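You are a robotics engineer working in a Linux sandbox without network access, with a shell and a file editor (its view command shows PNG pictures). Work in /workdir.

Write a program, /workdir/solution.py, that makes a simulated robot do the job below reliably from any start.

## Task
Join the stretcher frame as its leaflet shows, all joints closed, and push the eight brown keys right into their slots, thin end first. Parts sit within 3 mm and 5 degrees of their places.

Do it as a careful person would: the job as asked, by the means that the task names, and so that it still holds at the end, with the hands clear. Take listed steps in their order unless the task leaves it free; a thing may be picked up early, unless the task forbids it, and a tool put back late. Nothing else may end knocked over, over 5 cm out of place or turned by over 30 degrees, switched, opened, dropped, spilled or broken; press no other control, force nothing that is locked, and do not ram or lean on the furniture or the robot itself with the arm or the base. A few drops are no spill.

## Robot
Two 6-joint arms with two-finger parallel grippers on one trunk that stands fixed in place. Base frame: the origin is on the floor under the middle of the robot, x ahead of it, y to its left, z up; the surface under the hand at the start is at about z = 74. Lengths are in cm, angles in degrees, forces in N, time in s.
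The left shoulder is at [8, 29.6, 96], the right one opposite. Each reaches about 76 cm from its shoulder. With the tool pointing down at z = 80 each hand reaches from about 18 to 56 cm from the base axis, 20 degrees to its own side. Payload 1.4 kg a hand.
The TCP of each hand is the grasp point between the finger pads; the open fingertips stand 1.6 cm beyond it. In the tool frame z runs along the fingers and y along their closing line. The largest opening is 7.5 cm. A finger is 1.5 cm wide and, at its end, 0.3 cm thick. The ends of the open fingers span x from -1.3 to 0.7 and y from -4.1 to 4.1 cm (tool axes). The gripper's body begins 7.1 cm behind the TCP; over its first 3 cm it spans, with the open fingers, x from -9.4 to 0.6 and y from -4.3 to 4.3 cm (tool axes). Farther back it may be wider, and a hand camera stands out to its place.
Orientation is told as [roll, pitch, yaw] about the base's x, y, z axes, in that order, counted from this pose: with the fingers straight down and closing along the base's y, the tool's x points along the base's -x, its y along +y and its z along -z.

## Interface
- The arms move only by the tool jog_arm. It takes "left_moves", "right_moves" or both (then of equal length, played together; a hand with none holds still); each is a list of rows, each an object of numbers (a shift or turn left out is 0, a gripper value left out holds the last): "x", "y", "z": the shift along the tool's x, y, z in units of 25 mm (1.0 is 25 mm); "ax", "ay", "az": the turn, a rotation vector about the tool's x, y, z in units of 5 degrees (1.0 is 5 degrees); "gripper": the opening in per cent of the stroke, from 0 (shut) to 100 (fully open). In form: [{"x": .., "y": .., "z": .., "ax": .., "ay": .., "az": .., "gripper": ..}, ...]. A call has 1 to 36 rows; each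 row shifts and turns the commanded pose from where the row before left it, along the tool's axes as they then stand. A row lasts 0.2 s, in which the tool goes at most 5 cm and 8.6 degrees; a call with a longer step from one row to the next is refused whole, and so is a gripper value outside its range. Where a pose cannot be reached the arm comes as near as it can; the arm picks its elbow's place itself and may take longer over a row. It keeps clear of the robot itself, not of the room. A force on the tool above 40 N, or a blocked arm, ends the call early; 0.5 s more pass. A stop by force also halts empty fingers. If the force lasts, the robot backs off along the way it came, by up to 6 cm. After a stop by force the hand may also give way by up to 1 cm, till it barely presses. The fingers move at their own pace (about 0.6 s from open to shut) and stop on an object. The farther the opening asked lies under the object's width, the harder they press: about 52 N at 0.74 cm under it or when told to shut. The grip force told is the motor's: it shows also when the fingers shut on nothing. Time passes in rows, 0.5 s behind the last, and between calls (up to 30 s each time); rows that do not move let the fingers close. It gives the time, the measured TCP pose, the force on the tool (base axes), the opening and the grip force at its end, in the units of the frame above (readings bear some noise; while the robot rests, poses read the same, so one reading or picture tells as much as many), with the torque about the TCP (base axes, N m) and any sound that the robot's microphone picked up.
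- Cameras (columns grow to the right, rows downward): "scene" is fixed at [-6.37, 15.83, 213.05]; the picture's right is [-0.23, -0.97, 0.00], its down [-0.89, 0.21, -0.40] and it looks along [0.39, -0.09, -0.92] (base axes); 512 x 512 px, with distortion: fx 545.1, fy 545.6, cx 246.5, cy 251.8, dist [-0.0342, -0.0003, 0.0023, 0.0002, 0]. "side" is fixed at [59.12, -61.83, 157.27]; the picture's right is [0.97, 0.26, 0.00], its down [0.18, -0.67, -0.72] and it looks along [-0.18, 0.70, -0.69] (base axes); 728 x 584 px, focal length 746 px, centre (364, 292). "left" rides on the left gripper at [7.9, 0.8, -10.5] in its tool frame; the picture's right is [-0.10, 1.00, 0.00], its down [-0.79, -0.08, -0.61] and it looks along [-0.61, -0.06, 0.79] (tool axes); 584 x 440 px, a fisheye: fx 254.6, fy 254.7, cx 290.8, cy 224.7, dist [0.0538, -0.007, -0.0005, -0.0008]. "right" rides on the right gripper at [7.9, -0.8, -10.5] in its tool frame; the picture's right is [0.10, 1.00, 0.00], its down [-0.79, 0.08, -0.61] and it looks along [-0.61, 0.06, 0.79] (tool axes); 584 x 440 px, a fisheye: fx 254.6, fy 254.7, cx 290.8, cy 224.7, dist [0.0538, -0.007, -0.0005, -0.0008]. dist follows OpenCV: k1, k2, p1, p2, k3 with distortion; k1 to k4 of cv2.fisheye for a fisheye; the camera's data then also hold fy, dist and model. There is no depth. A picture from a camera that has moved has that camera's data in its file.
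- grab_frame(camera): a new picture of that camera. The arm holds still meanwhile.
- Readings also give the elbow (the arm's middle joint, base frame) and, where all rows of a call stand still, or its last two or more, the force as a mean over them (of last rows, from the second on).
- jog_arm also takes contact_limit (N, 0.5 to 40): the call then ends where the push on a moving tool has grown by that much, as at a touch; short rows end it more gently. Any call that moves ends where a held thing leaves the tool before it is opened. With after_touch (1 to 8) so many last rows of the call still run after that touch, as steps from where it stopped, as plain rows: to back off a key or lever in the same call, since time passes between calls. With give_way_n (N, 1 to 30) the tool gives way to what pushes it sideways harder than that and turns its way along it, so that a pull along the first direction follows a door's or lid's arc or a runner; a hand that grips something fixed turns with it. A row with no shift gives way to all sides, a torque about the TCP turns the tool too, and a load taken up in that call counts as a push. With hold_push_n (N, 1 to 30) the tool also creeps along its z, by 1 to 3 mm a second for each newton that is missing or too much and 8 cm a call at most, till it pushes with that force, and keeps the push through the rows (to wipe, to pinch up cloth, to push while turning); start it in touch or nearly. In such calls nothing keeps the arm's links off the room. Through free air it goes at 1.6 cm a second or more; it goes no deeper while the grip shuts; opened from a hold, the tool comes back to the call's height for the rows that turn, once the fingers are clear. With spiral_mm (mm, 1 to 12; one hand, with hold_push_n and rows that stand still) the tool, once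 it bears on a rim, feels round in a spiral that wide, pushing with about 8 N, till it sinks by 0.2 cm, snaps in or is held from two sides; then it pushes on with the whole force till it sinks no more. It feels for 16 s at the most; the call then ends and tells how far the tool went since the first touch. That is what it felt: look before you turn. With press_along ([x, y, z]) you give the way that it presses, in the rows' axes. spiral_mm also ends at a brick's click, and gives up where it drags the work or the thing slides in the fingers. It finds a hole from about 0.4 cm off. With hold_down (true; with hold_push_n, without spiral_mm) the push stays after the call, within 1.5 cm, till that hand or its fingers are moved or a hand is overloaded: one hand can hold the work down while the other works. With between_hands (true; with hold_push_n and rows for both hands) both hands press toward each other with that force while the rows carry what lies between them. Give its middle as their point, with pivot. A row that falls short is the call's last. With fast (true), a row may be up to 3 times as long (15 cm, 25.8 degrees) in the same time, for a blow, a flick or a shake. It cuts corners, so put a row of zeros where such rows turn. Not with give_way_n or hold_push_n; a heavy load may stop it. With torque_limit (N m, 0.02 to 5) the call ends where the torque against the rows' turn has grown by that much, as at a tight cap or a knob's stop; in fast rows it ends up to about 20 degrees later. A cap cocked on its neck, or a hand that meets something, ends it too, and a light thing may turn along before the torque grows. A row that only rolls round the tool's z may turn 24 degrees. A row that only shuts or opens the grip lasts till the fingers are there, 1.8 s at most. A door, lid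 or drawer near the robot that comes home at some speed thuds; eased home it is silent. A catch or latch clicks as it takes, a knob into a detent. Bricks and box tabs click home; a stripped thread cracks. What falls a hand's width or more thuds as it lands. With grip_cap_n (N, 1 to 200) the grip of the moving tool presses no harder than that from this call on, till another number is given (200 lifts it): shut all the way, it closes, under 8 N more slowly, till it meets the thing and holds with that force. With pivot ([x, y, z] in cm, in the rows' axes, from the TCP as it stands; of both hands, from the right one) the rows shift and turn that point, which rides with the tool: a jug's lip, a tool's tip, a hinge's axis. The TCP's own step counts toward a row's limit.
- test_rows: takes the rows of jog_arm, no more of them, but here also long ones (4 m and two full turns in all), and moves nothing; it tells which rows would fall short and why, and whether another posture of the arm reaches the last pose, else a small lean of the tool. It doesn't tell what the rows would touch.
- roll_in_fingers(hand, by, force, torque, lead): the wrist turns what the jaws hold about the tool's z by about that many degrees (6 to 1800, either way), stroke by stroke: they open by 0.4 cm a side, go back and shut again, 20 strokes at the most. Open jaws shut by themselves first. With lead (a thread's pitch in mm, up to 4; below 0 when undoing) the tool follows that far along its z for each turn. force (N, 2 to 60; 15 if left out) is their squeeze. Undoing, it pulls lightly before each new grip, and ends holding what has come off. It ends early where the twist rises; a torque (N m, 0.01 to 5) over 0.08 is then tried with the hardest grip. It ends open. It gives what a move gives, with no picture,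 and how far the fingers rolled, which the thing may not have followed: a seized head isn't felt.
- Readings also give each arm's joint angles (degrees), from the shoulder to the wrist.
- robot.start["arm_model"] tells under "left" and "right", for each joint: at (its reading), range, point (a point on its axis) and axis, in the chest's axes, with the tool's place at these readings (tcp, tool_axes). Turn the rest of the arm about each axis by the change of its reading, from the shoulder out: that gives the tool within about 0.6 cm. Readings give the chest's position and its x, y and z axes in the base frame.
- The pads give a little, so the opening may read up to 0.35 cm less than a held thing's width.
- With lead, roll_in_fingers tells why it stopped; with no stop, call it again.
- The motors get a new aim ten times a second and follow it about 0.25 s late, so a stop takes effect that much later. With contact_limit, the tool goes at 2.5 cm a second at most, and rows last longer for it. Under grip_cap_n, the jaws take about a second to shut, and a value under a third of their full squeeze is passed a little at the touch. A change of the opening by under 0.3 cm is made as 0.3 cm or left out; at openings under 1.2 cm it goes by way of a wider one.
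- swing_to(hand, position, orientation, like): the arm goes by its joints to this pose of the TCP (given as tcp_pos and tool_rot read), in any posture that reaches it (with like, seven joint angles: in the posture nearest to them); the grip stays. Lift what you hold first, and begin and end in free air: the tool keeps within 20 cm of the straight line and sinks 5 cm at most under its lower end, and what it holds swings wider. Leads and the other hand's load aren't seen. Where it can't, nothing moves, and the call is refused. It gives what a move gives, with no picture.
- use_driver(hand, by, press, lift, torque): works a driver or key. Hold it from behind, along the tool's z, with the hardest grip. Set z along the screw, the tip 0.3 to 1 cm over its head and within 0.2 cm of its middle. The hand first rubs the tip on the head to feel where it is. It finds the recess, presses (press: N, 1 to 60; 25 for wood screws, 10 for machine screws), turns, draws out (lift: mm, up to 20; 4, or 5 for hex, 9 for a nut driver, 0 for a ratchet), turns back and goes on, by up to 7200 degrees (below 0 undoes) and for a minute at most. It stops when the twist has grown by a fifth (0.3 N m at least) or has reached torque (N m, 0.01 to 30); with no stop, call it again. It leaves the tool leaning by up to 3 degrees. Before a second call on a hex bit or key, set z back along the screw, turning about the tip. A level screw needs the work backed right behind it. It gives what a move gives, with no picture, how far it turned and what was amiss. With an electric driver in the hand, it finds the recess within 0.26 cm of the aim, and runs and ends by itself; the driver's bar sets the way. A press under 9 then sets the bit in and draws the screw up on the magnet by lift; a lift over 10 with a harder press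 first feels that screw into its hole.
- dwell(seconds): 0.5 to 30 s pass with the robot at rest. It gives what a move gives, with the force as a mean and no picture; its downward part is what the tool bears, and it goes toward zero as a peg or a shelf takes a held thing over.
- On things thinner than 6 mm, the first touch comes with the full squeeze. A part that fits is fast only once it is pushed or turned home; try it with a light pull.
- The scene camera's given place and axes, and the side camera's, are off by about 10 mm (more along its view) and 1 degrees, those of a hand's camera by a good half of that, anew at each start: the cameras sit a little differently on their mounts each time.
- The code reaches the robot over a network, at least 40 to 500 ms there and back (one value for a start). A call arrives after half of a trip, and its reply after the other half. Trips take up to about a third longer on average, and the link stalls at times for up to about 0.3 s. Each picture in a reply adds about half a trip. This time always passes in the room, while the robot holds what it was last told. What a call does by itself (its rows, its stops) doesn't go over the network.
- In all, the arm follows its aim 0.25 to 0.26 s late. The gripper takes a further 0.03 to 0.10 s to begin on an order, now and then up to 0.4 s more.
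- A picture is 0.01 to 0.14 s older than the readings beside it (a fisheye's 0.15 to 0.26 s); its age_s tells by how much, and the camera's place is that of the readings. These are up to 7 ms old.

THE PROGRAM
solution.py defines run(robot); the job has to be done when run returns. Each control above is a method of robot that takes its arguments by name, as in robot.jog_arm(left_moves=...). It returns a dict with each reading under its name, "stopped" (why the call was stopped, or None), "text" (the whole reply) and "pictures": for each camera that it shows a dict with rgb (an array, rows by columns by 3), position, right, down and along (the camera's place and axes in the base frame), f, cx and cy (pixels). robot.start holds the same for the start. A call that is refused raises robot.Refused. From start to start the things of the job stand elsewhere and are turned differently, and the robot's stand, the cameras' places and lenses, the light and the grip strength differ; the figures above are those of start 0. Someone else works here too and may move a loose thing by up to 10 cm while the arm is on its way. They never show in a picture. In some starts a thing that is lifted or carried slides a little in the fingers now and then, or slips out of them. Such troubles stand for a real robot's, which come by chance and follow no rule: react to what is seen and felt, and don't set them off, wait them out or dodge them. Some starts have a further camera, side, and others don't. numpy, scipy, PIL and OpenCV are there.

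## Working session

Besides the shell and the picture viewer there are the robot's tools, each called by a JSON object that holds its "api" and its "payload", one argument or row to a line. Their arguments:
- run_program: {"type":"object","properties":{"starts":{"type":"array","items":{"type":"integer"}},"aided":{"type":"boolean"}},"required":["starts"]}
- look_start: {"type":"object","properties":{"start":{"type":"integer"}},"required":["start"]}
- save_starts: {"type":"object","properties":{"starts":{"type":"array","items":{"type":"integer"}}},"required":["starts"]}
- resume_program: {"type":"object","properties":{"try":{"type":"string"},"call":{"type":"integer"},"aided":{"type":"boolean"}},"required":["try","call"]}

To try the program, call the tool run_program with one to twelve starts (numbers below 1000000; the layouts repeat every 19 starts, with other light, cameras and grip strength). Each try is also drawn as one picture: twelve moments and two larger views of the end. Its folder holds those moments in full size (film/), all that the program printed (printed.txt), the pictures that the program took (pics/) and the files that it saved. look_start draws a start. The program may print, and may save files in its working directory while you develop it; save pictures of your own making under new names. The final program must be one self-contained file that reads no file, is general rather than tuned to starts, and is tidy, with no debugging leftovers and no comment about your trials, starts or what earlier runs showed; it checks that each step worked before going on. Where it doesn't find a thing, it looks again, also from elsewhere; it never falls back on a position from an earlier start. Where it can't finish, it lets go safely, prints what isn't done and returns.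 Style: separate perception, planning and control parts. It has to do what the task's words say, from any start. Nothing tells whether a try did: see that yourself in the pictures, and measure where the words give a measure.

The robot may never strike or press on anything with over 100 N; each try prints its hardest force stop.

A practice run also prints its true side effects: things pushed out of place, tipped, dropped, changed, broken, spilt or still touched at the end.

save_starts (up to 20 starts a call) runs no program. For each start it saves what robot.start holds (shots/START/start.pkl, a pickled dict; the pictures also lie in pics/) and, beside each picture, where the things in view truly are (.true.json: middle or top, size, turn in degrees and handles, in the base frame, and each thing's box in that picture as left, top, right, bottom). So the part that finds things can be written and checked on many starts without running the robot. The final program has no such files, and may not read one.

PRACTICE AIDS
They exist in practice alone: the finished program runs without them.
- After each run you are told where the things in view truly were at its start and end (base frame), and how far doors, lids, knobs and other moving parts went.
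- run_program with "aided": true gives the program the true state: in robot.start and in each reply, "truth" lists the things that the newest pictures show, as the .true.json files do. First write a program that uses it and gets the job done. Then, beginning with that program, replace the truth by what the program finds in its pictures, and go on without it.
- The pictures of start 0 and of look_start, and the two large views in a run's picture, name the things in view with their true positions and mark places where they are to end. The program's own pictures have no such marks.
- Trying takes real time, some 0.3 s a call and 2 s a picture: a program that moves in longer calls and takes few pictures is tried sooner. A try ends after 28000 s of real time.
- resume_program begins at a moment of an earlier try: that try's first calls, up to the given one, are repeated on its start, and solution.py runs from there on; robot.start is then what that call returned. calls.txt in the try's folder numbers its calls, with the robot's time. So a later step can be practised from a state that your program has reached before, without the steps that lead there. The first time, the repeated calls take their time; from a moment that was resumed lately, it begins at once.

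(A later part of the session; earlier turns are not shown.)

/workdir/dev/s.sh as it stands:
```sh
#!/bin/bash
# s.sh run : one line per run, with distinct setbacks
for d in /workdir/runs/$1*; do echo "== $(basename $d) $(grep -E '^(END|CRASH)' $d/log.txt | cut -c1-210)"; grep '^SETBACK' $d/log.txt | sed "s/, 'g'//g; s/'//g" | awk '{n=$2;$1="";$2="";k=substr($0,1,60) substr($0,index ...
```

```bash
cd /workdir && ls && ls runs && wc -l src/* && dev/s.sh 031 | cut -c1-200 | head -120
```

```text
build.sh
dev
lay.py
pics
recs
runs
shots
solution.py
src
src_old
start0
029_start0
029_start1
029_start14
029_start15
029_start16
029_start2
029_start3
029_start5
030_start3
031_start1
031_start13
031_start14
031_start15
031_start16
031_start3
031_start4
031_start5
031_start6
031_start7
031_start8
031_start9
   142 src/10_geometry.py
    61 src/15_kinematics.py
   144 src/20_shapes.py
   290 src/30_edges.py
   141 src/35_search.py
   374 src/40_world.py
   201 src/45_eyes.py
   190 src/50_holds.py
   154 src/55_space.py
   265 src/60_plan.py
   114 src/65_frame.py
   126 src/70_arm.py
   499 src/75_skills.py
   261 src/80_job.py
  2962 total
== 031_start1 END 1448 s4[-0.05  0.07  0.12] s5[-0.05  0.04  0.21] b3[-0.1   0.05  0.11] L1[-0.08  0.14 -0.02] keys 2.41 2.50 2.41 2.38 2.41 2.40 2.39 2.40 2081s cpu 140
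   1x @ 173:  the part has moved [<genexpr>, join, bring, take, hover][<genexpr>, join, bring, take, hover]
   1x @ 199:  the part has slid in the fingers [<genexpr>, join, bring, [<genexpr>, join, bring, lift, look_at_load]
   2x @ 397 484:  a tenon does not go in [<genexpr>, join, slide, slide][<genexpr>, join, slide, slide]
   2x @ 1126 1219:  a key does not go in [<genexpr>, key_up, bring, <lambda>, [<genexpr>, key_up, bring, <lambda>, enter]
== 031_start13 END 1518 s4[ 0.04  0.06 -0.04] s5[ 0.    0.07 -0.15] b3[ 0.02 -0.   -0.21] L2[ 0.02  0.16 -0.03] keys 2.39 2.44 2.42 2.40 2.41 2.42 2.43 2146s cpu 165
   3x @ 400 521 634:  a tenon does not go in [<genexpr>, join, slide, slide][<genexpr>, join, slide, slide]
== 031_start14 END 1078 s3[0.01 0.11 0.06] s5[-0.01  0.11 -0.03] b4[-0.05  0.09 -0.14] L1[-0.03  0.17 -0.01] keys 2.50 2.48 2.41 2.39 2.40 2.41 2.38 2.43 1683s cpu 106
   1x @ 546:  the part has moved [<genexpr>, key_up, bring, take, hover][<genexpr>, key_up, bring, take, hover]
== 031_start15 END 1207 s3[ 0.05  0.07 -0.34] s5[-0.03  0.04 -0.09] b4[-0.    0.03 -0.15] L2[0.08 0.16 0.05] keys 2.39 2.47 2.40 2.39 2.42 2.41 2.37 2.41 1911s cpu 132
   1x @ 69:  the bar lies on another face [<genexpr>, join, bring, take[<genexpr>, join, bring, take, feel_side]
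   1x @ 89:  the part has moved [<genexpr>, right_bars, bring, take, ho[<genexpr>, right_bars, bring, take, hover]
   1x @ 257:  the part has moved [<genexpr>, join, bring, take, hover][<genexpr>, join, bring, take, hover]
   1x @ 847:  a key does not go in [<genexpr>, key_up, bring, <lambda>, [<genexpr>, key_up, bring, <lambda>, enter]
== 031_start16 END 1611 s3[-0.01  0.04  0.11] s4[0.02 0.07 0.09] b5[0.03 0.02 0.27] L2[0.01 0.1  0.05] keys 2.39 2365s cpu 168
   4x @ 347 485 651 803:  a tenon does not go in [<genexpr>, join, slide, slide][<genexpr>, join, slide, slide]
   2x @ 1194 1236:  the fingers are blocked [<genexpr>, key_up, bring, drag, d[<genexpr>, key_up, bring, drag, descend]
== 031_start3 END 20 S1(52.4,15.3,92)f5.4 L2(23.5,6.4,-92)f4.0 s3(32.1,40.0,159)f2.0 b4(52.7,40.7,-2)f0.0 s5(37.1,14.2,-6)f2.0 90s cpu 26
   41x @ 20 20 20 20:  a part lies out of reach [<genexpr>, join, bring, pull_for[<genexpr>, join, bring, pull_for]
== 031_start4 END 1103 s4[-0.05  0.03 -0.04] s5[0.01 0.06 0.23] b3[-0.02  0.06  0.03] L1[-0.02  0.08  0.03] keys 2.31 2.38 2.41 2.37 2.40 2.42 2.39 2.41 1851s cpu 107
   1x @ 120:  the part has moved [<genexpr>, join, slide, slide, take, h[<genexpr>, join, slide, slide, take, hover]
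== 031_start5 END 1485 s4[-0.07  0.02  0.27] s5[-0.03  0.07  0.3 ] b3[-0.03  0.04  0.43] L2[-0.09  0.1   0.09] keys 2.36 2.44 2.40 2.40 2.41 2.42 2.42 2.41 2202s cpu 136
   2x @ 405 510:  a tenon does not go in [<genexpr>, join, slide, slide][<genexpr>, join, slide, slide]
   1x @ 720:  the part has moved [<genexpr>, key_up, bring, take, hover][<genexpr>, key_up, bring, take, hover]
   1x @ 892:  stopped in row 2 (left hand): the held thing left the tool[<genexpr>, key_up, bring, <lambda>, enter, descend, steer, nudge, play, send]
== 031_start6 END 1082 s3[-0.19  0.06  0.2 ] s5[-0.07  0.05  0.27] b4[-0.15  0.09  0.2 ] L1[-0.08  0.15  0.05] keys 2.55 2.51 2.39 2.40 2.41 2.41 2.41 2.41 1698s cpu 110
== 031_start7 END 1160 s3[-0.06  0.1   0.15] s4[-0.12  0.11 -0.09] b5[-0.09  0.09 -0.03] L1[-0.1   0.15 -0.04] keys 2.55 2.39 2.40 2.39 2.37 2.38 2.37 2.39 1912s cpu 118
   1x @ 512:  the part has moved [<genexpr>, key_up, bring, take, hover][<genexpr>, key_up, bring, take, hover]
   1x @ 802:  the part is not between the fingers [<genexpr>, key_up, br[<genexpr>, key_up, bring, take, check_grip]
== 031_start8 END 1418 s4[-0.01  0.03 -0.14] s5[0.01 0.04 0.09] b3[ 0.    0.06 -0.33] L1[ 0.02  0.15 -0.  ] keys 2.47 2.36 2.39 2.32 2.41 2.44 2.40 2.41 2042s cpu 140
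   1x @ 417:  a tenon does not go in [<genexpr>, join, slide, slide][<genexpr>, join, slide, slide]
   1x @ 969:  the arm would be stretched [<genexpr>, key_up, bring, <lam[<genexpr>, key_up, bring, <lambda>, enter, steer, nudge, play]
   1x @ 1186:  stopped in row 5 (right hand): the held thing left the too[<genexpr>, key_up, bring, lift, move, play, send]
== 031_start9 END 1620 s3[ 0.2   0.47 -1.65] s5[ 0.25  0.19 -1.49] b4[ 0.17  0.32 -1.53] L2[ 0.45  0.77 -0.04] keys 2.51 2.34 2.41 2.39 2.41 2.41 2.40 1.71 2462s cpu 138
   5x @ 356 466 543 647:  a tenon does not go in [<genexpr>, join, slide, slide][<genexpr>, join, slide, slide]
   1x @ 1475:  a key does not go in [<genexpr>, key_up, bring, <lambda>, [<genexpr>, key_up, bring, <lambda>, enter]
```

```bash
cd /workdir && cat src/80_job.py
```

```text
# ======================================================================================
# The job
# ======================================================================================

MOST_STEPS = 160
SURE_FACING = 1.5


class Job:
    """Does, step by step, the first thing on the leaflet that is not yet seen to be done."""

    def __init__(self, robot):
        self.eyes = Eyes(robot)
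        self.world, self.planner = self.eyes.world, Planner(self.eyes)
        self.skills = Skills(robot, self.planner)
        self.tries = Counter()
        self.tip_sides = {}         # to which side each bar that has rolled over is to be tipped
        self.frame = None           # known once the stamped bar lies at the site
        self.checked = False        # nothing was touched since the last look over the whole frame
        self.keying = False         # the frame was seen to be closed, so the keys are next

    def may_try(self, limit, *what):
        self.tries[what] += 1
        return self.tries[what] <= limit

    def run(self):
        try:
            for _ in range(MOST_STEPS):
                try:
                    self.skills.recover(self.frame)
                    steps = (self.find_parts, self.get_acquainted, self.right_bars, self.join, self.key_up, self.close_up)
                    if not any(step() for step in steps):
                        break
                except Setback as setback:
                    self.note(setback)
        except GiveUp as reason:
            print("Stopped:", reason)
        self.finish()

    def note(self, setback):
        self.planner.shunned += self.skills.aimed
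        if not self.may_try(40, "setback"):
            raise GiveUp(setback)

    def find_parts(self):
        """Looks for a lost part: where it last was, from the fixed camera, and then all over the bench."""
        for thing in self.world.all:
            if thing.lost and self.may_try(16, "find", thing):
                turn = self.tries["find", thing]
                near = thing if thing.pose is not None else self.world.rack
                if turn % 4 == 2 or self.eyes.terrain is None:
                    self.skills.survey()
                elif turn in (1, 3, 7) and near.pose is not None:
                    self.skills.view(apply(level(near.pose, TABLE_Z), lattice((-8, 0, 8), (-8, 0, 8), [0])), height=88.0)
                else:
                    areas = lattice((38, 58), (-25, -5, 15, 35, 50), [TABLE_Z])
                    self.skills.view(areas[7 * turn % len(areas)] + lattice((-8, 0, 8), (-8, 0, 8), [0]), height=90.0)
                for other in self.world.things:
                    del self.tries["find", other]
                return True
            if thing.lost and thing.shape is not KEY:
                raise GiveUp("a part can't be found")
        return False

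    def get_acquainted(self):
        """Looks closely at the parts with both hands, which also shows the arms' errors; then chooses the site."""
        world, eyes = self.world, self.eyes
        if self.planner.site is not None:
            return False
        for name, things in (("right", world.keys), ("left", world.longs + world.pieces)):
            if self.may_try(3, "first looks", name):
                points = np.array([thing.pose[:3, 3] for thing in things if not thing.lost] or [world.rack.pose[:3, 3]])
                self.skills.view(points, names=[name], height=92.0 - 2 * self.tries["first looks", name])
                return True
        for thing in world.longs + world.pieces:
            known = eyes.stamp_known() if thing.shape is LONG else eyes.brace_known()
            if not known and self.may_try(2, "kind", thing):
                self.skills.view(apply(thing.pose, footprint(thing.shape) * (1, 1, -1)))
                return True
            if self.see_holes(thing, "first"):
                return True
        self.skills.survey()
        self.planner.choose_site()
        return True

    def see_holes(self, bar, occasion):
        """Looks at the face in which a bar's holes are believed to be, unless they were seen."""
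        if bar.shape is BRACE or bar.facing >= SURE_FACING or not self.may_try(3, "holes", bar, occasion):
            return False
        holes = bar.shape.holes[np.abs(bar.shape.holes[:, 0]) < CORNER_AT - 1]
        self.skills.view(apply(bar.pose, holes), bar.pose[:3, 1], height=84.0)
        return True

    def right_bars(self):
        """Tips a bar that has rolled onto its side back, to the side from which it came."""
        for bar in self.world.longs + self.world.pieces:
            if bar.shape is bar.shape.kind:
                self.tip_sides.pop(bar, None)
            elif not self.may_try(16, "tip", bar):
                raise GiveUp("a bar lies on its side")
            elif bar not in self.tip_sides:
                view = self.skills.view(apply(bar.pose, footprint(bar.shape) * (0.7, 1, -1)))
                self.tip_sides[bar] = 1 if holes_on_top(view, bar) else -1
                return True
            else:
                side = self.tip_sides[bar]
                way, zones = self.planner.tipping_for(bar, side)
                for blocker in self.planner.lying_in(zones, bar):
                    return self.bring(blocker, clear=zones)
                return self.bring(bar, [way], finish=functools.partial(self.skills.tip_over, side=side))
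        return False

    def join(self):
        """The stamped bar, the short bars, the brace and the other long bar, in this order."""
        planner, frame = self.planner, Frame(self.world)
        stamped, closing = frame.stamped, frame.closing
        frame.keep_solid()
        off = difference(stamped.pose, planner.site)
        begun = any(map(frame.entered, frame.pieces)) and self.frame
        placed = begun or (norm(off[:2]) < (2.0 if self.frame else 0.4) and abs(off[5]) < (6 if self.frame else 1.5))
        self.frame, planner.joined = (frame, frame.bars()) if placed else (None, [])
        planner.joined += [key for key in frame.keys if key.host]
        if not begun and closing in planner.lying_in(planner.lanes() + zones_at(LONG, planner.site)):
            return self.bring(closing, [[planner.waiting_place()]])
        if not placed:
            return self.bring(stamped, [[planner.site]])
        if not frame.entered(closing):
            if self.see_holes(stamped, "laid"):
                return True
            for piece in frame.pieces:
                if not frame.lined_up(piece, STAGING_GAP + 1.0):
                    return self.bring(piece, [[frame.place_of(piece, STAGING_GAP)]])
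                if not frame.entered(piece):
                    return self.see_holes(piece, "laid") or self.slide(piece)
            piece = frame.astray()
            if piece and self.may_try(3, "straighten", piece, self.tries["slide", closing]):
                return self.slide(piece)
            if not frame.lined_up(closing, planner.wait - FRAME_DEPTH + 4):
                return self.bring(closing, [[planner.waiting_place()], [frame.place_of(closing, STAGING_GAP + 0.5)]])
            return self.see_holes(closing, "laid") or self.slide(closing)
        if not self.keying:
            self.keying = not self.close_up()
            return True
        return frame.openness() > 0.8 and self.may_try(8, "press again") and self.press()

    def close_up(self):
        """Looks over the frame, corner by corner, and presses it shut if a joint is open."""
        frame = self.frame
        if not self.checked:
            self.skills.jolt(frame)
            for side in (1, -1):
                self.skills.view(apply(frame.stamped.pose, lattice(side * np.array([13.2, 18.4]), (1.6, 15.2), [1])))
            self.checked = True
            return True
        return frame.openness() > 0.18 and self.may_try(4, "press", self.keying) and self.press()

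    def press(self):
        self.checked = False
        bar, grasp = self.planner.press_for(self.frame)
        if grasp.blockers:
            return self.bring(grasp.blockers[0], clear=zones_at(LONG, bar.pose, 1.0))
        self.skills.press(self.frame, bar, grasp)
        return True

    def slide(self, bar):
        frame = self.frame
        if not self.may_try(20, "slide", bar):
            raise GiveUp("a joint does not close")
        self.checked = False
        way = np.array([frame.place_of(bar, gap) for gap in np.linspace(0, frame.misfit(bar).gap, 4)])
        ends = [Zone(where, bar.shape.core[:2] + 0.2) for where in way]
        grasp = self.planner.hold_for([bar.pose, way[0]], holds_for(bar.shape)[0], bar)
        blockers = grasp.blockers + self.planner.lying_in(ends, bar, *frame.pieces, frame.closing)
        if blockers:
            return self.bring(blockers[0], clear=zones_at(bar.shape, way[0]) + zones_at(bar.shape, bar.pose, 1.0))
        self.skills.slide(frame, bar, grasp)
        return True

    def key_up(self):
        """The keys of the long bars, then those of the short bars."""
        frame, planner = self.frame, self.planner
        for number, (slot, depth) in enumerate(zip(frame.slots, frame.depths())):
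            key = frame.key_in(slot)
            spare = [key for key in frame.keys if not key.lost and not key.host]
            if depth > KEY_HOME - 0.15 or not (key or spare) or not self.may_try(10, "slot", number):
                continue
            self.checked = False
            if depth > KEY_HELD:
                grasp = planner.hold_for([slot.key_at(KEY_HOME)], squeezes_for(slot.corner), slot.bar, *frame.keys)
                self.skills.squeeze(frame, slot, key, grasp)
            elif key:
                grasp = planner.hold_for([key.pose, slot.key_at(KEY_ENTRY, True)], holds_for(KEY)[0], *frame.keys)
                self.skills.enter(self.skills.take(key, grasp.name, grasp.hold), frame, slot)
            else:
                key = min(spare, key=lambda k: norm(k.pose[:2, 3] - slot.key_at(0)[:2, 3]) + 20 * k.pose[2, 3]
                          + 30 * self.tries["take", k])
                self.bring(key, [[slot.key_at(KEY_READY, True), slot.key_at(KEY_ENTRY, True)]],
                           finish=lambda arm, _: self.skills.enter(arm, frame, slot))
            return True
        return False

    def bring(self, thing, goals=(), clear=(), finish=None):
        """One step toward getting a part to a goal or, without goals, out of the zones to keep clear.

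        At the goal it is laid down, unless finish tells what to do there.
        """
        planner, skills = self.planner, self.skills
        if len(clear) > 12:
            raise GiveUp("the parts block each other")
        if len(goals) and not finish:
            zones = zones_at(thing.shape, goals[0][0])
            for blocker in planner.lying_in(zones, thing):
                return self.bring(blocker, clear=zones)
        route = Route(planner, thing, goals, clear)
        most_skew = max(23 - 7 * self.tries["take", thing], 8)
        plan = route.grasp(most_skew)
        if not plan and thing.shape is KEY:
            self.tries["take", thing] += 1
            if self.tries["take", thing] % 2:
                skills.view(thing.pose[None, :3, 3])
            else:
                skills.drag(thing, *planner.drag_for(thing))
            return True
        plan = plan or planner.pull_for(thing, most_skew)
        if plan.blockers:
            around = [Zone(thing.pose, thing.shape.half[:2] + (2, 5))]
            return self.bring(plan.blockers[0], clear=[*clear, *around])
        if isinstance(plan, Pull):
            skills.pull(thing, plan)
            return True
        self.tries["take", thing] += 1
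        arm = skills.take(thing, plan.name, plan.hold)
        skills.lift(arm)
        del self.tries["take", thing]
        where, path, is_goal = route.destination(plan.name, thing.shape is not KEY or not plan.hold.skew)
        skills.carry(arm, path)
        (finish if is_goal and finish else skills.lay)(arm, where)
        return True

    def finish(self):
        """Leaves the hands empty and clear, and tells what is not done."""
        for _ in range(3):
            try:
                self.skills.recover(self.frame)
                self.skills.park(*HANDS)
                break
            except Setback:
                continue
        frame = self.frame
        if not frame or not all(map(frame.entered, frame.homes)):
            print("Not done: the frame is not joined, and the keys are not in.")
            return
        missing = (frame.depths() < KEY_HOME - 0.3).sum()
        if frame.openness() > 0.3:
            print("Not done: a joint is not closed.")
        if missing:
            print(f"Not done: {missing} of the keys are not right in.")


def run(robot):
    Job(robot).run()
```

```bash
cd /workdir && cat src/75_skills.py
```

```text
# ======================================================================================
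# Control: looking, taking, laying down, sliding and keying
# ======================================================================================

PARKED = {"left": pose((18, 52, 97), TOOL_DOWN), "right": pose((18, -52, 97), TOOL_DOWN)}
KEY_GRIP, LIGHT_GRIP, SQUEEZE = 12.0, 3.0, 25.0
TOUCH = 18.0            # a rise in force that friction alone doesn't give
LOWEST_TIP = TABLE_Z + 0.15
HOVER, PRELOAD = 0.3, 0.35      # how high a bar is lined up, and how far under the bench it is then told to be


def backed_off(tool, height):
    """The tool drawn back along its fingers till their tips are at this height."""
    lowest = hand_at(tool, 4.0)[:, 2].min()
    return tool @ pose((0, 0, -max(height - lowest, 0) / max(-tool[2, 2], 0.5)))


def top_of(thing):
    return thing.pose[2, 3] + thing.shape.half[2]


class Skills:
    """The single acts of the job. Each checks its outcome and raises a Setback if that is wrong."""

    def __init__(self, robot, planner):
        self.planner, self.eyes, self.world = planner, planner.eyes, planner.world
        self.arms = {name: Arm(robot, self.world, name) for name in HANDS}
        self.aimed = []     # the hand and the pose that it was last sent to

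    def park(self, *names):
        """Takes hands to the robot's sides, out of the way and out of the fixed camera's view."""
        for arm in map(self.arms.get, names):
            if norm(arm.tool[:3, 3] - PARKED[arm.name][:3, 3]) < 6:
                continue
            if self.eyes.terrain is None:
                arm.move(PARKED[arm.name])
            else:
                arm.move(*self.planner.space().travel(arm.model, PARKED[arm.name], arm.opening))

    def reach(self, name, tool, opening):
        """Brings an empty hand to a pose."""
        self.park(*(other for other in HANDS if other != name))
        arm = self.arms[name]
        self.aimed = [(arm.model, tool)]
        arm.move(*self.planner.space().travel(arm.model, tool, opening), opening=opening)
        return arm

    def survey(self):
        self.park(*HANDS)
        self.eyes.survey()

    def view(self, points, normal=UP, names=HANDS, height=86.0):
        """Looks at points of a face with a hand's camera."""
        name, tool = self.planner.viewpoint(points, normal, names, height)
        self.reach(name, tool, FULL_OPENING)
        return self.eyes.look(name)

    def hover(self, name, opening, thing, over, tolerance):
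        """Brings a hand to the pose that over() gives for the thing, and corrects it by what the camera shows."""
        planned = thing.pose
        arm = self.reach(name, shifted(over(), 1.5 * UP), opening)
        for again in (False, True, True):
            self.eyes.look(name)
            moved = difference(thing.pose, planned)
            if thing.lost or norm(moved[:3]) > 1.2 or norm(moved[3:]) > 10:
                raise Setback("the part has moved")
            off = norm(difference(over(), arm.tool)[:2])
            arm.steer(over(), shift=0.1, turn=0.5)
            if off < (2 if again else 1) * tolerance:
                break
        return arm

    @staticmethod
    def descend(arm, tool, tolerance):
        for _ in range(2):
            arm.steer(tool, speed=0.8, shift=tolerance, turn=0.6, contact_limit=TOUCH)
            miss = difference(tool, arm.tool)[:3]
            if norm(miss) < 0.4:
                break
            if arm.lead[:3] @ unit(miss) > 0.8:
                raise Setback("the fingers are blocked")

    def take(self, thing, name, hold):
        """Closes a hand on a part."""
        is_key = thing.shape is KEY
        height = top_of(thing) + 0.6
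        if thing in self.planner.joined and is_key:
            height = BAR_TOP + 0.3
        arm = self.hover(name, hold.opening, thing, lambda: backed_off(thing.pose @ hold.tool, height),
                         0.0 if is_key else 0.3)
        tool = thing.pose @ hold.tool
        self.descend(arm, shifted(tool, max(LOWEST_TIP - hand_at(tool, hold.opening)[:, 2].min(), 0) * UP),
                     0.07 if is_key else 0.15)
        arm.grip(0, KEY_GRIP if is_key else FULL_FORCE)
        self.world.attach(thing, arm.model)
        self.world.seat(thing, (0.05, 0.05, 0.04, 1, 1, 3) if is_key else (0.04, 0.05, 0.08, 1, 0.5, 0.5))
        if not is_key:
            self.feel_side(arm)
        self.check_grip(arm)
        return arm

    @staticmethod
    def feel_side(arm):
        """A bar is higher than wide, so the opening tells whether it lies on its side."""
        bar = arm.load
        for shape in (bar.shape.kind, ROLLED[bar.shape.kind]):
            if -0.13 < arm.opening - 2 * shape.core[1] < 0.06:
                bar.tumbled = False
                if shape is not bar.shape:
                    bar.shape = shape
                    raise Setback("the bar lies on another face")

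    @staticmethod
    def grips(arm):
        return -0.5 < arm.opening - 2 * arm.load.shape.core[1] < 0.6

    def check_grip(self, arm):
        if not self.grips(arm):
            raise Setback("the part is not between the fingers")

    def look_at_load(self, arm, doubt=0.08):
        """Sees how the part lies in the fingers; it may have slid."""
        self.check_grip(arm)
        thing = arm.load
        self.world.loosen([thing], doubt * np.array([1, 0.25, 1, 5, 20, 5]), arm.tool)
        if thing not in self.eyes.look(arm.name).seen and thing.shape is not KEY:
            self.set_down(arm, shifted(arm.tool, self.drop_of(thing) * UP), 0.8)
            raise Setback("the part has slid in the fingers")

    def drop_of(self, thing):
        """How far a part in the hand must rise to rest on what is under it."""
        return min(self.planner.space(thing).rise(apply(thing.pose, footprint(thing.shape)), 0.0), 0.0)

    @staticmethod
    def rise_of(arm):
        """How far a key in the hand must rise to clear the bars; a bar stays low."""
        return max(BAR_TOP + 1 - arm.load.pose[2, 3], 0) if arm.load.shape is KEY else 0.0

    def lift(self, arm):
        tool = shifted(arm.tool, (1.5 if arm.load.shape is KEY else 0.9) * UP)
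        arm.move(in_reach(arm.model, tool), speed=0.8)
        self.look_at_load(arm)

    def carry(self, arm, path):
        self.aimed = [(arm.model, path[-1])]
        arm.move(*path, speed=2.5, turn=6.0)
        self.look_at_load(arm)

    def lay(self, arm, where):
        """Lowers the part in the hand to a pose on the bench and lets go."""
        thing = arm.load
        tool = where @ inverse(thing.grip)
        tool = shifted(tool, max(LOWEST_TIP - hand_at(tool, arm.opening)[:, 2].min(), 0.04) * UP)
        arm.steer(shifted(tool, max(thing.pose[2, 3] - where[2, 3], 0.5) * UP), shift=0.1, turn=0.4, tries=2)
        self.set_down(arm, tool, 0.15)

    def set_down(self, arm, tool, doubt):
        """Lowers the hand to a pose, or till the part in it stands, and lets go."""
        thing = arm.load
        try:
            arm.steer(tool, speed=0.8, shift=0.12, turn=0.6, tries=2, contact_limit=TOUCH)
        except Setback:
            doubt = 0.8
        self.let_go(arm)
        self.world.loosen([thing], doubt * np.array([1, 1, 1.5, 13, 13, 20 if thing.shape is KEY else 5]))
        self.world.rest([thing], rest_height(thing.shape))
        self.withdraw(arm, top_of(thing))

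    def let_go(self, arm, gap=1.3):
        arm.grip(arm.opening + gap)
        self.world.detach(arm.load)

    def withdraw(self, arm, top):
        """Draws the fingers back from a part, and sees how it lies."""
        arm.move(backed_off(arm.tool, top + 1.5), speed=1.5)
        self.eyes.look(arm.name)

    def pull(self, bar, plan):
        """Lays the shut fingers over a bar's far edge and draws it nearer."""
        arm = self.hover(plan.name, 0.0, bar, lambda: shifted(bar.pose @ plan.hold.tool, 1.3 * UP), 0.2)
        way = -np.sign(plan.hold.skew) * bar.pose[:3, 1]
        arm.nudge(-1.3 * UP, 0.5)
        self.world.put(bar, plan.result, (1, 1, 0.003, 0.02, 0.02, 6))
        bar.tumbled = True
        arm.nudge(0.5 * way - 1.3 * UP, 0.4)
        arm.nudge(plan.length * way, 0.6)
        arm.nudge(5 * UP)
        self.eyes.look(arm.name)

    def drag(self, key, grasp, step):
        """Sets the shut fingertips on a key and drags it over the bench."""
        arm = self.hover(grasp.name, 0.0, key, lambda: backed_off(key.pose @ grasp.hold.tool, BAR_TOP + 0.3), 0.0)
        self.descend(arm, key.pose @ grasp.hold.tool, 0.1)
        arm.press_to(arm.model.reading[2, 3], PRELOAD)
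        self.world.put(key, shifted(key.pose, step), (0.7, 0.7, 0.003, 0.02, 0.02, 12))
        arm.shove(step)
        arm.relax()
        self.withdraw(arm, BAR_TOP)

    def tip_over(self, arm, where, side):
        """Tips the bar in the hand, which lies on its side, over its edge and lets it fall upright."""
        bar = arm.load
        shape, to_tool = bar.shape, inverse(bar.grip)
        tools = [where @ tipped(shape, side, angle) @ to_tool for angle in np.linspace(0, TIPPING, 6)]
        arm.move(*shifted(tools, LOW_LIFT * UP), speed=1.5, turn=5.0)
        with contextlib.suppress(Setback):
            arm.steer(tools[-1], speed=0.5, shift=0.12, turn=1.0, contact_limit=TOUCH)
        self.let_go(arm, 0.5)
        bar.shape, bar.tumbled, bar.facing = shape.kind, True, min(bar.facing, 1.0)
        self.world.put(bar, level(where @ tipped(shape, side, 90), BAR_Z), (1, 1, 0.003, 0.02, 0.02, 4))
        arm.move(arm.tool @ pose((0, 0, -4)), speed=0.6)
        arm.move(in_reach(arm.model, shifted(arm.tool, 5 * UP)), speed=1.5)
        self.eyes.look(arm.name)

    def jolt(self, frame):
        """Something has touched the frame: it may have moved as a whole, and each bar by itself."""
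        bars = [bar for bar in frame.bars() if not bar.holder]
        self.world.loosen(bars, (0.15, 0.15, 0, 0, 0, 0.4))
        for bar in bars:
            self.world.loosen([bar], (0.1, 0.1, 0, 0, 0, 0.4))

    def slide(self, frame, bar, grasp):
        """Slides a bar that lies before its joints home along the bench."""
        arm = self.take(bar, grasp.name, grasp.hold)
        floor = arm.model.reading[2, 3]
        self.eyes.look(arm.name)
        if frame.entered(bar):
            arm.press_to(floor, PRELOAD)
            self.ease(arm, frame)
        for attempt in range(5):
            if frame.entered(bar):
                break
            if attempt == 4:
                raise Setback("a tenon does not go in")
            if attempt:
                arm.nudge(0.3 * frame.stamped.pose[:3, 1], 0.3)
                arm.relax()
                arm.grip(0)
                self.world.seat(bar, (0.04, 0.02, 0.08, 0.3, 0.5, 0.3))
            self.line_up(arm, frame, floor)
            self.ease(arm, frame)
            self.glide(arm, frame, ENTERED - 0.6)
        for gap in (0.5, 0.0, 0.0):
            if frame.misfit(bar).gap > gap + 0.15:
                self.glide(arm, frame, gap)
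        arm.relax()
        if bar is frame.closing:
            self.square_up(arm, frame)
        else:
            self.straighten(arm, frame)
        self.leave_bar(arm)

    def press(self, frame, bar, grasp):
        """Presses the joined frame shut by one of its long bars."""
        arm = self.take(bar, grasp.name, grasp.hold)
        self.square_up(arm, frame)
        self.leave_bar(arm)

    def square_up(self, arm, frame):
        """Pushes the long bar in the hand against the rest, and shifts it along itself till the frame is square."""
        bar = arm.load
        others = [other for other in frame.bars() if other is not bar]
        arm.grip(0, LIGHT_GRIP)
        self.world.seat(bar, (0.04, 0.02, 0.08, 0.3, 0.5, 0.3))
        self.settle(arm)
        push = max(frame.widest_gap(), 0) + 0.1
        for _ in range(5):
            arm.shove(bar.pose[:3, :3] @ (frame.racking(), min(push, 1.0), 0))
            self.settle(arm)
            self.world.shift(others, max(-frame.misfit(frame.closing).gap, 0) * bar.pose[:3, 1])
            frame.link_pieces()
            self.world.loosen(others, (0.15, 0.2, 0, 0, 0, 0.6), bar.pose)
            for piece in frame.pieces:
                self.world.loosen([piece], (0.05, 0.1, 0, 0, 0, 1.0), piece.pose)
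            self.jolt(frame)
            self.eyes.look(arm.name)
            push = max(push - 1.0, 0.05)
            if any(other.lost for other in others):
                raise Setback("the frame has moved")
            if abs(frame.racking()) < 0.08 and push < 0.1:
                break
        arm.relax()

    def leave_bar(self, arm):
        bar = arm.load
        self.let_go(arm)
        self.world.loosen([bar], (0.05, 0.05, 0.1, 1, 1, 0.3))
        self.world.rest([bar], BAR_Z)
        self.withdraw(arm, BAR_TOP)

    def line_up(self, arm, frame, floor):
        """Sets the bar in the hand down right before its joints. floor is the height read while it lies on the bench."""
        bar, bias = arm.load, 0.0
        for _ in range(3):
            for _ in range(3):
                where = shifted(frame.mouth(bar), HOVER * UP - bias * frame.stamped.pose[:3, 0])
                arm.steer(where @ inverse(bar.grip), speed=0.6, turn=0.4)
                self.look_at_load(arm, 0.02)
                if abs(frame.off_line(bar) + bias) < 0.08:
                    break
            aimed = frame.off_line(bar)
            arm.press_to(floor, PRELOAD / (2 if bar is frame.closing else 1))
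            self.settle(arm)
            if abs(frame.off_line(bar)) < 0.12:
                break
            bias = np.clip(frame.off_line(bar) - aimed, -0.2, 0.2)
            arm.nudge((PRELOAD + HOVER) * UP)

    def ease(self, arm, frame):
        """Loosens the grip, so that the bar lies flat on the bench whatever the wrist does.

        A piece is then kept pressed down lightly; the closing bar is left free, to be pushed by one finger.
        """
        bar = arm.load
        if bar is frame.closing:
            self.let_go(arm, 0.4)
            self.world.rest([bar], BAR_Z)
            way, slack = -frame.stamped.pose[:3, 1], arm.opening / 2 - bar.shape.half[1]
            arm.nudge((slack + 0.1) * way, 0.2)
            self.world.shift([bar], max((arm.tool - bar.pose)[:3, 3] @ way - slack, 0) * way)
            self.world.attach(bar, arm.model)
            self.world.loosen([bar], (0.02, 0.05, 0, 0, 0, 0.3), arm.tool)
        else:
            arm.grip(0, LIGHT_GRIP)
            self.settle(arm)

    def settle(self, arm):
        self.world.loosen([arm.load], (0.015, 0.02, 0.1, 1, 2, 0.3), arm.tool)
        self.world.rest([arm.load], BAR_Z)

    def step_to(self, arm, where):
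        """The level step of the tool that takes the bar in it to a pose."""
        return difference(where @ inverse(level(arm.load.pose, BAR_Z)) @ arm.tool, arm.tool)

    def glide(self, arm, frame, gap):
        """Moves the bar in the hand over the bench till it is this far from home, and sees where it has got to."""
        bar, stamped = arm.load, frame.stamped
        way, across = -unit(stamped.pose[:3, 1] * (1, 1, 0)), unit(stamped.pose[:3, 0] * (1, 1, 0))
        for _ in range(10):
            step, misfit = self.step_to(arm, frame.place_of(bar, gap)), frame.misfit(bar)
            ahead = misfit.gap - gap
            if ahead < 0.06:
                break
            stride = 0.25 if misfit.gap > TENON_LENGTH - 0.1 else 0.6
            guided = bar is frame.closing and misfit.gap < TENON_LENGTH - 0.7
            aside = 0 if guided else -0.5 * np.clip(frame.off_line(bar), -0.3, 0.3) * min(ahead / 0.25, 1)
            turn = 0 if bar is frame.closing else 0.4 * step[5]
            arm.nudge(np.r_[min(ahead + 0.05, stride) * way + aside * across, 0, 0, turn], 0.25)
            self.settle(arm)
        pushed = [other for other in frame.bars() if other is not bar] if bar is frame.closing else [stamped]
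        beyond = max(-frame.misfit(bar).gap, 0)
        frame.keep_solid()
        self.world.shift(pushed, beyond * way)
        self.world.loosen(pushed, (0.05, 0.3, 0, 0, 0, 0.8), stamped.pose)
        self.jolt(frame)
        self.eyes.look(arm.name)
        frame.keep_solid()
        if stamped.lost:
            raise Setback("the frame has moved")

    def straighten(self, arm, frame):
        """Swings a piece that is home about its joint till it stands square."""
        piece = arm.load
        for _ in range(3):
            near, far = frame.tenons(piece)
            if abs(far) < 0.07:
                break
            joint = frame.place_of(piece, 0)[:3, 3] - (SHORT_HALF + 1) * frame.stamped.pose[:3, 1]
            swing = pose(joint) @ flat(0, 0, 0, np.degrees(far / (2 * SHORT_HALF + 3.2))) @ pose(-joint)
            arm.nudge(self.step_to(arm, swing @ level(piece.pose, BAR_Z)), 0.3)
            self.settle(arm)

    def aim(self, arm, slot, above):
        """Brings the tip of the key in the hand to just before its slot; gives the step that is still to be made.

        The joints stick, so the height that counts is the mean of those after a swing up and a swing down.
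        """
        key, start = arm.load, slot.key_at(-0.3, True) @ pose((0, 0, above))

        def miss():
            return apply(start, (KEY_HALF, 0, 0)) - apply(key.pose, (KEY_HALF, 0, 0))

        step = miss()
        for _ in range(3):
            arm.wiggle(step, 0.25, 2)
            first = miss()[2]
            arm.wiggle(np.zeros(3), -0.25, 1)
            self.eyes.look(arm.name)
            start = slot.key_at(-0.3, True) @ pose((0, 0, above))
            step = np.r_[miss()[:2], (first + miss()[2]) / 2]
            if norm(step) < 0.2:
                break
        return step

    def advance(self, arm, frame, slot, step, swing, strokes):
        """Works the key in the hand along its slot; gives how deep it is then."""
        key = arm.load
        arm.wiggle(step, swing, strokes)
        self.jolt(frame)
        self.world.loosen([slot.bar], (0, 0.2, 0, 0, 0, 0.6), slot.bar.pose)
        self.world.loosen([key], (0.05, 0.02, 0.05, 0.5, 2, 0.5), arm.tool)
        self.eyes.look(arm.name)
        self.check_grip(arm)
        return slot.tip_of(key)[0]

    def enter(self, arm, frame, slot):
        """Puts the key in the hand part way into its slot; a light grip lets it follow the slot."""
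        key = arm.load
        if slot.tip_of(key)[0] < 0:
            ready = slot.key_at(KEY_READY, True)
            arm.steer(shifted(ready, (key.pose[2, 3] - ready[2, 3]) * UP) @ inverse(key.grip), shift=0.15, turn=1, tries=2)
            self.descend(arm, ready @ inverse(key.grip), 0.15)
        arm.grip(0, LIGHT_GRIP)
        self.look_at_load(arm)
        for above in (0.05, -0.25, 0.35):
            depth, way = slot.tip_of(key)[0], slot.key_at(0, True)[:3, 0]
            if depth <= KEY_CAUGHT:
                arm.nudge(self.aim(arm, slot, above), 0.2)
                depth = self.advance(arm, frame, slot, way, 0.32, 6)
            gain = np.inf
            while KEY_CAUGHT < depth < KEY_ENTRY - 0.3 and gain > 0.25:
                gain = self.advance(arm, frame, slot, (KEY_ENTRY + 0.15 - depth) * way, 0.18, 5) - depth
                depth += gain
            if depth > KEY_HELD:
                self.leave_key(arm, slot)
                return self.withdraw(arm, BAR_TOP)
            arm.nudge(-(max(depth, 0) + 1.2) * way, 0.3)
            self.look_at_load(arm)
            if frame.openness() > 1.2:
                break
        raise Setback("a key does not go in")

    def leave_key(self, arm, slot):
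        """Lets go of a key that sticks in its slot."""
        key = arm.load
        arm.relax()
        self.let_go(arm, 0.6)
        where = inverse(slot.bar.pose) @ key.pose
        self.world.tie(key, slot.bar, slot.bar.pose @ level(where, 0), (0.1, 0.1, 0.05, 1, 2, 2))

    def squeeze(self, frame, slot, key, grasp):
        """Closes the jaws across a key and its bar, which pushes the key home without moving the bar."""
        spare = (KEY_HOME - slot.tip_of(key)[0]) / 2

        def tool(back):
            return slot.key_at(KEY_HOME) @ pose((-back, 0, 0)) @ grasp.hold.tool

        arm = self.hover(grasp.name, FULL_OPENING, slot.bar, lambda: backed_off(tool(spare), BAR_TOP + 0.5), 0.15)
        self.descend(arm, tool(spare), 0.1)
        arm.steer(tool(0), speed=0.4, tries=1)
        arm.grip(0, 2 * LIGHT_GRIP)
        span = arm.grip(0, SQUEEZE)
        arm.grip(span + 1.0)
        self.jolt(frame)
        if span > KEY_SPAN - 0.5:
            depth = min(KEY_HOME + KEY_SPAN - span * abs(grasp.hold.tool[0, 1]), KEY_HOME)
            self.world.tie(key, slot.bar, slot.key_at(depth), (0.06, 0.06, 0.03, 1, 1, 2))
        else:
            self.world.unsettle(key)
        self.withdraw(arm, BAR_TOP)

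    def recover(self, frame):
        """After a setback: puts down whatever a hand still holds, and raises the hands."""
        for arm in self.arms.values():
            thing = arm.load
            if thing and not self.grips(arm):
                self.world.lose(thing)
                arm.grip(max(arm.opening, 2 * thing.shape.half[1]) + 0.8)
            elif thing:
                self.put_down(arm, frame)
            if hand_at(arm.tool, arm.opening)[:, 2].min() < BAR_TOP + 1:
                if frame:
                    self.jolt(frame)
                try:
                    self.withdraw(arm, BAR_TOP)
                except Setback:
                    arm.move(in_reach(arm.model, shifted(arm.tool, 5 * UP)), speed=1.5)

    def put_down(self, arm, frame):
        thing = arm.load
        for slot in frame.slots if frame and thing.shape is KEY else ():
            if slot.holds(thing):
                return self.leave_key(arm, slot)
        if thing.pose[2, 3] > rest_height(thing.shape) + 0.35:
            try:
                arm.move(in_reach(arm.model, shifted(arm.tool, (0.5 + self.rise_of(arm)) * UP)), speed=1.5)
                where, path, _ = Route(self.planner, thing).destination(arm.name, False)
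                self.carry(arm, path)
                return self.lay(arm, where)
            except Setback:
                if not arm.load or not self.grips(arm):
                    raise
                return self.set_down(arm, shifted(arm.tool, self.drop_of(thing) * UP), 0.3)
        arm.relax()
        self.let_go(arm, 0.8)
        self.world.loosen([thing], (0.3, 0.3, 0.3, 3, 3, 3))
        self.world.rest([thing], rest_height(thing.shape))
```

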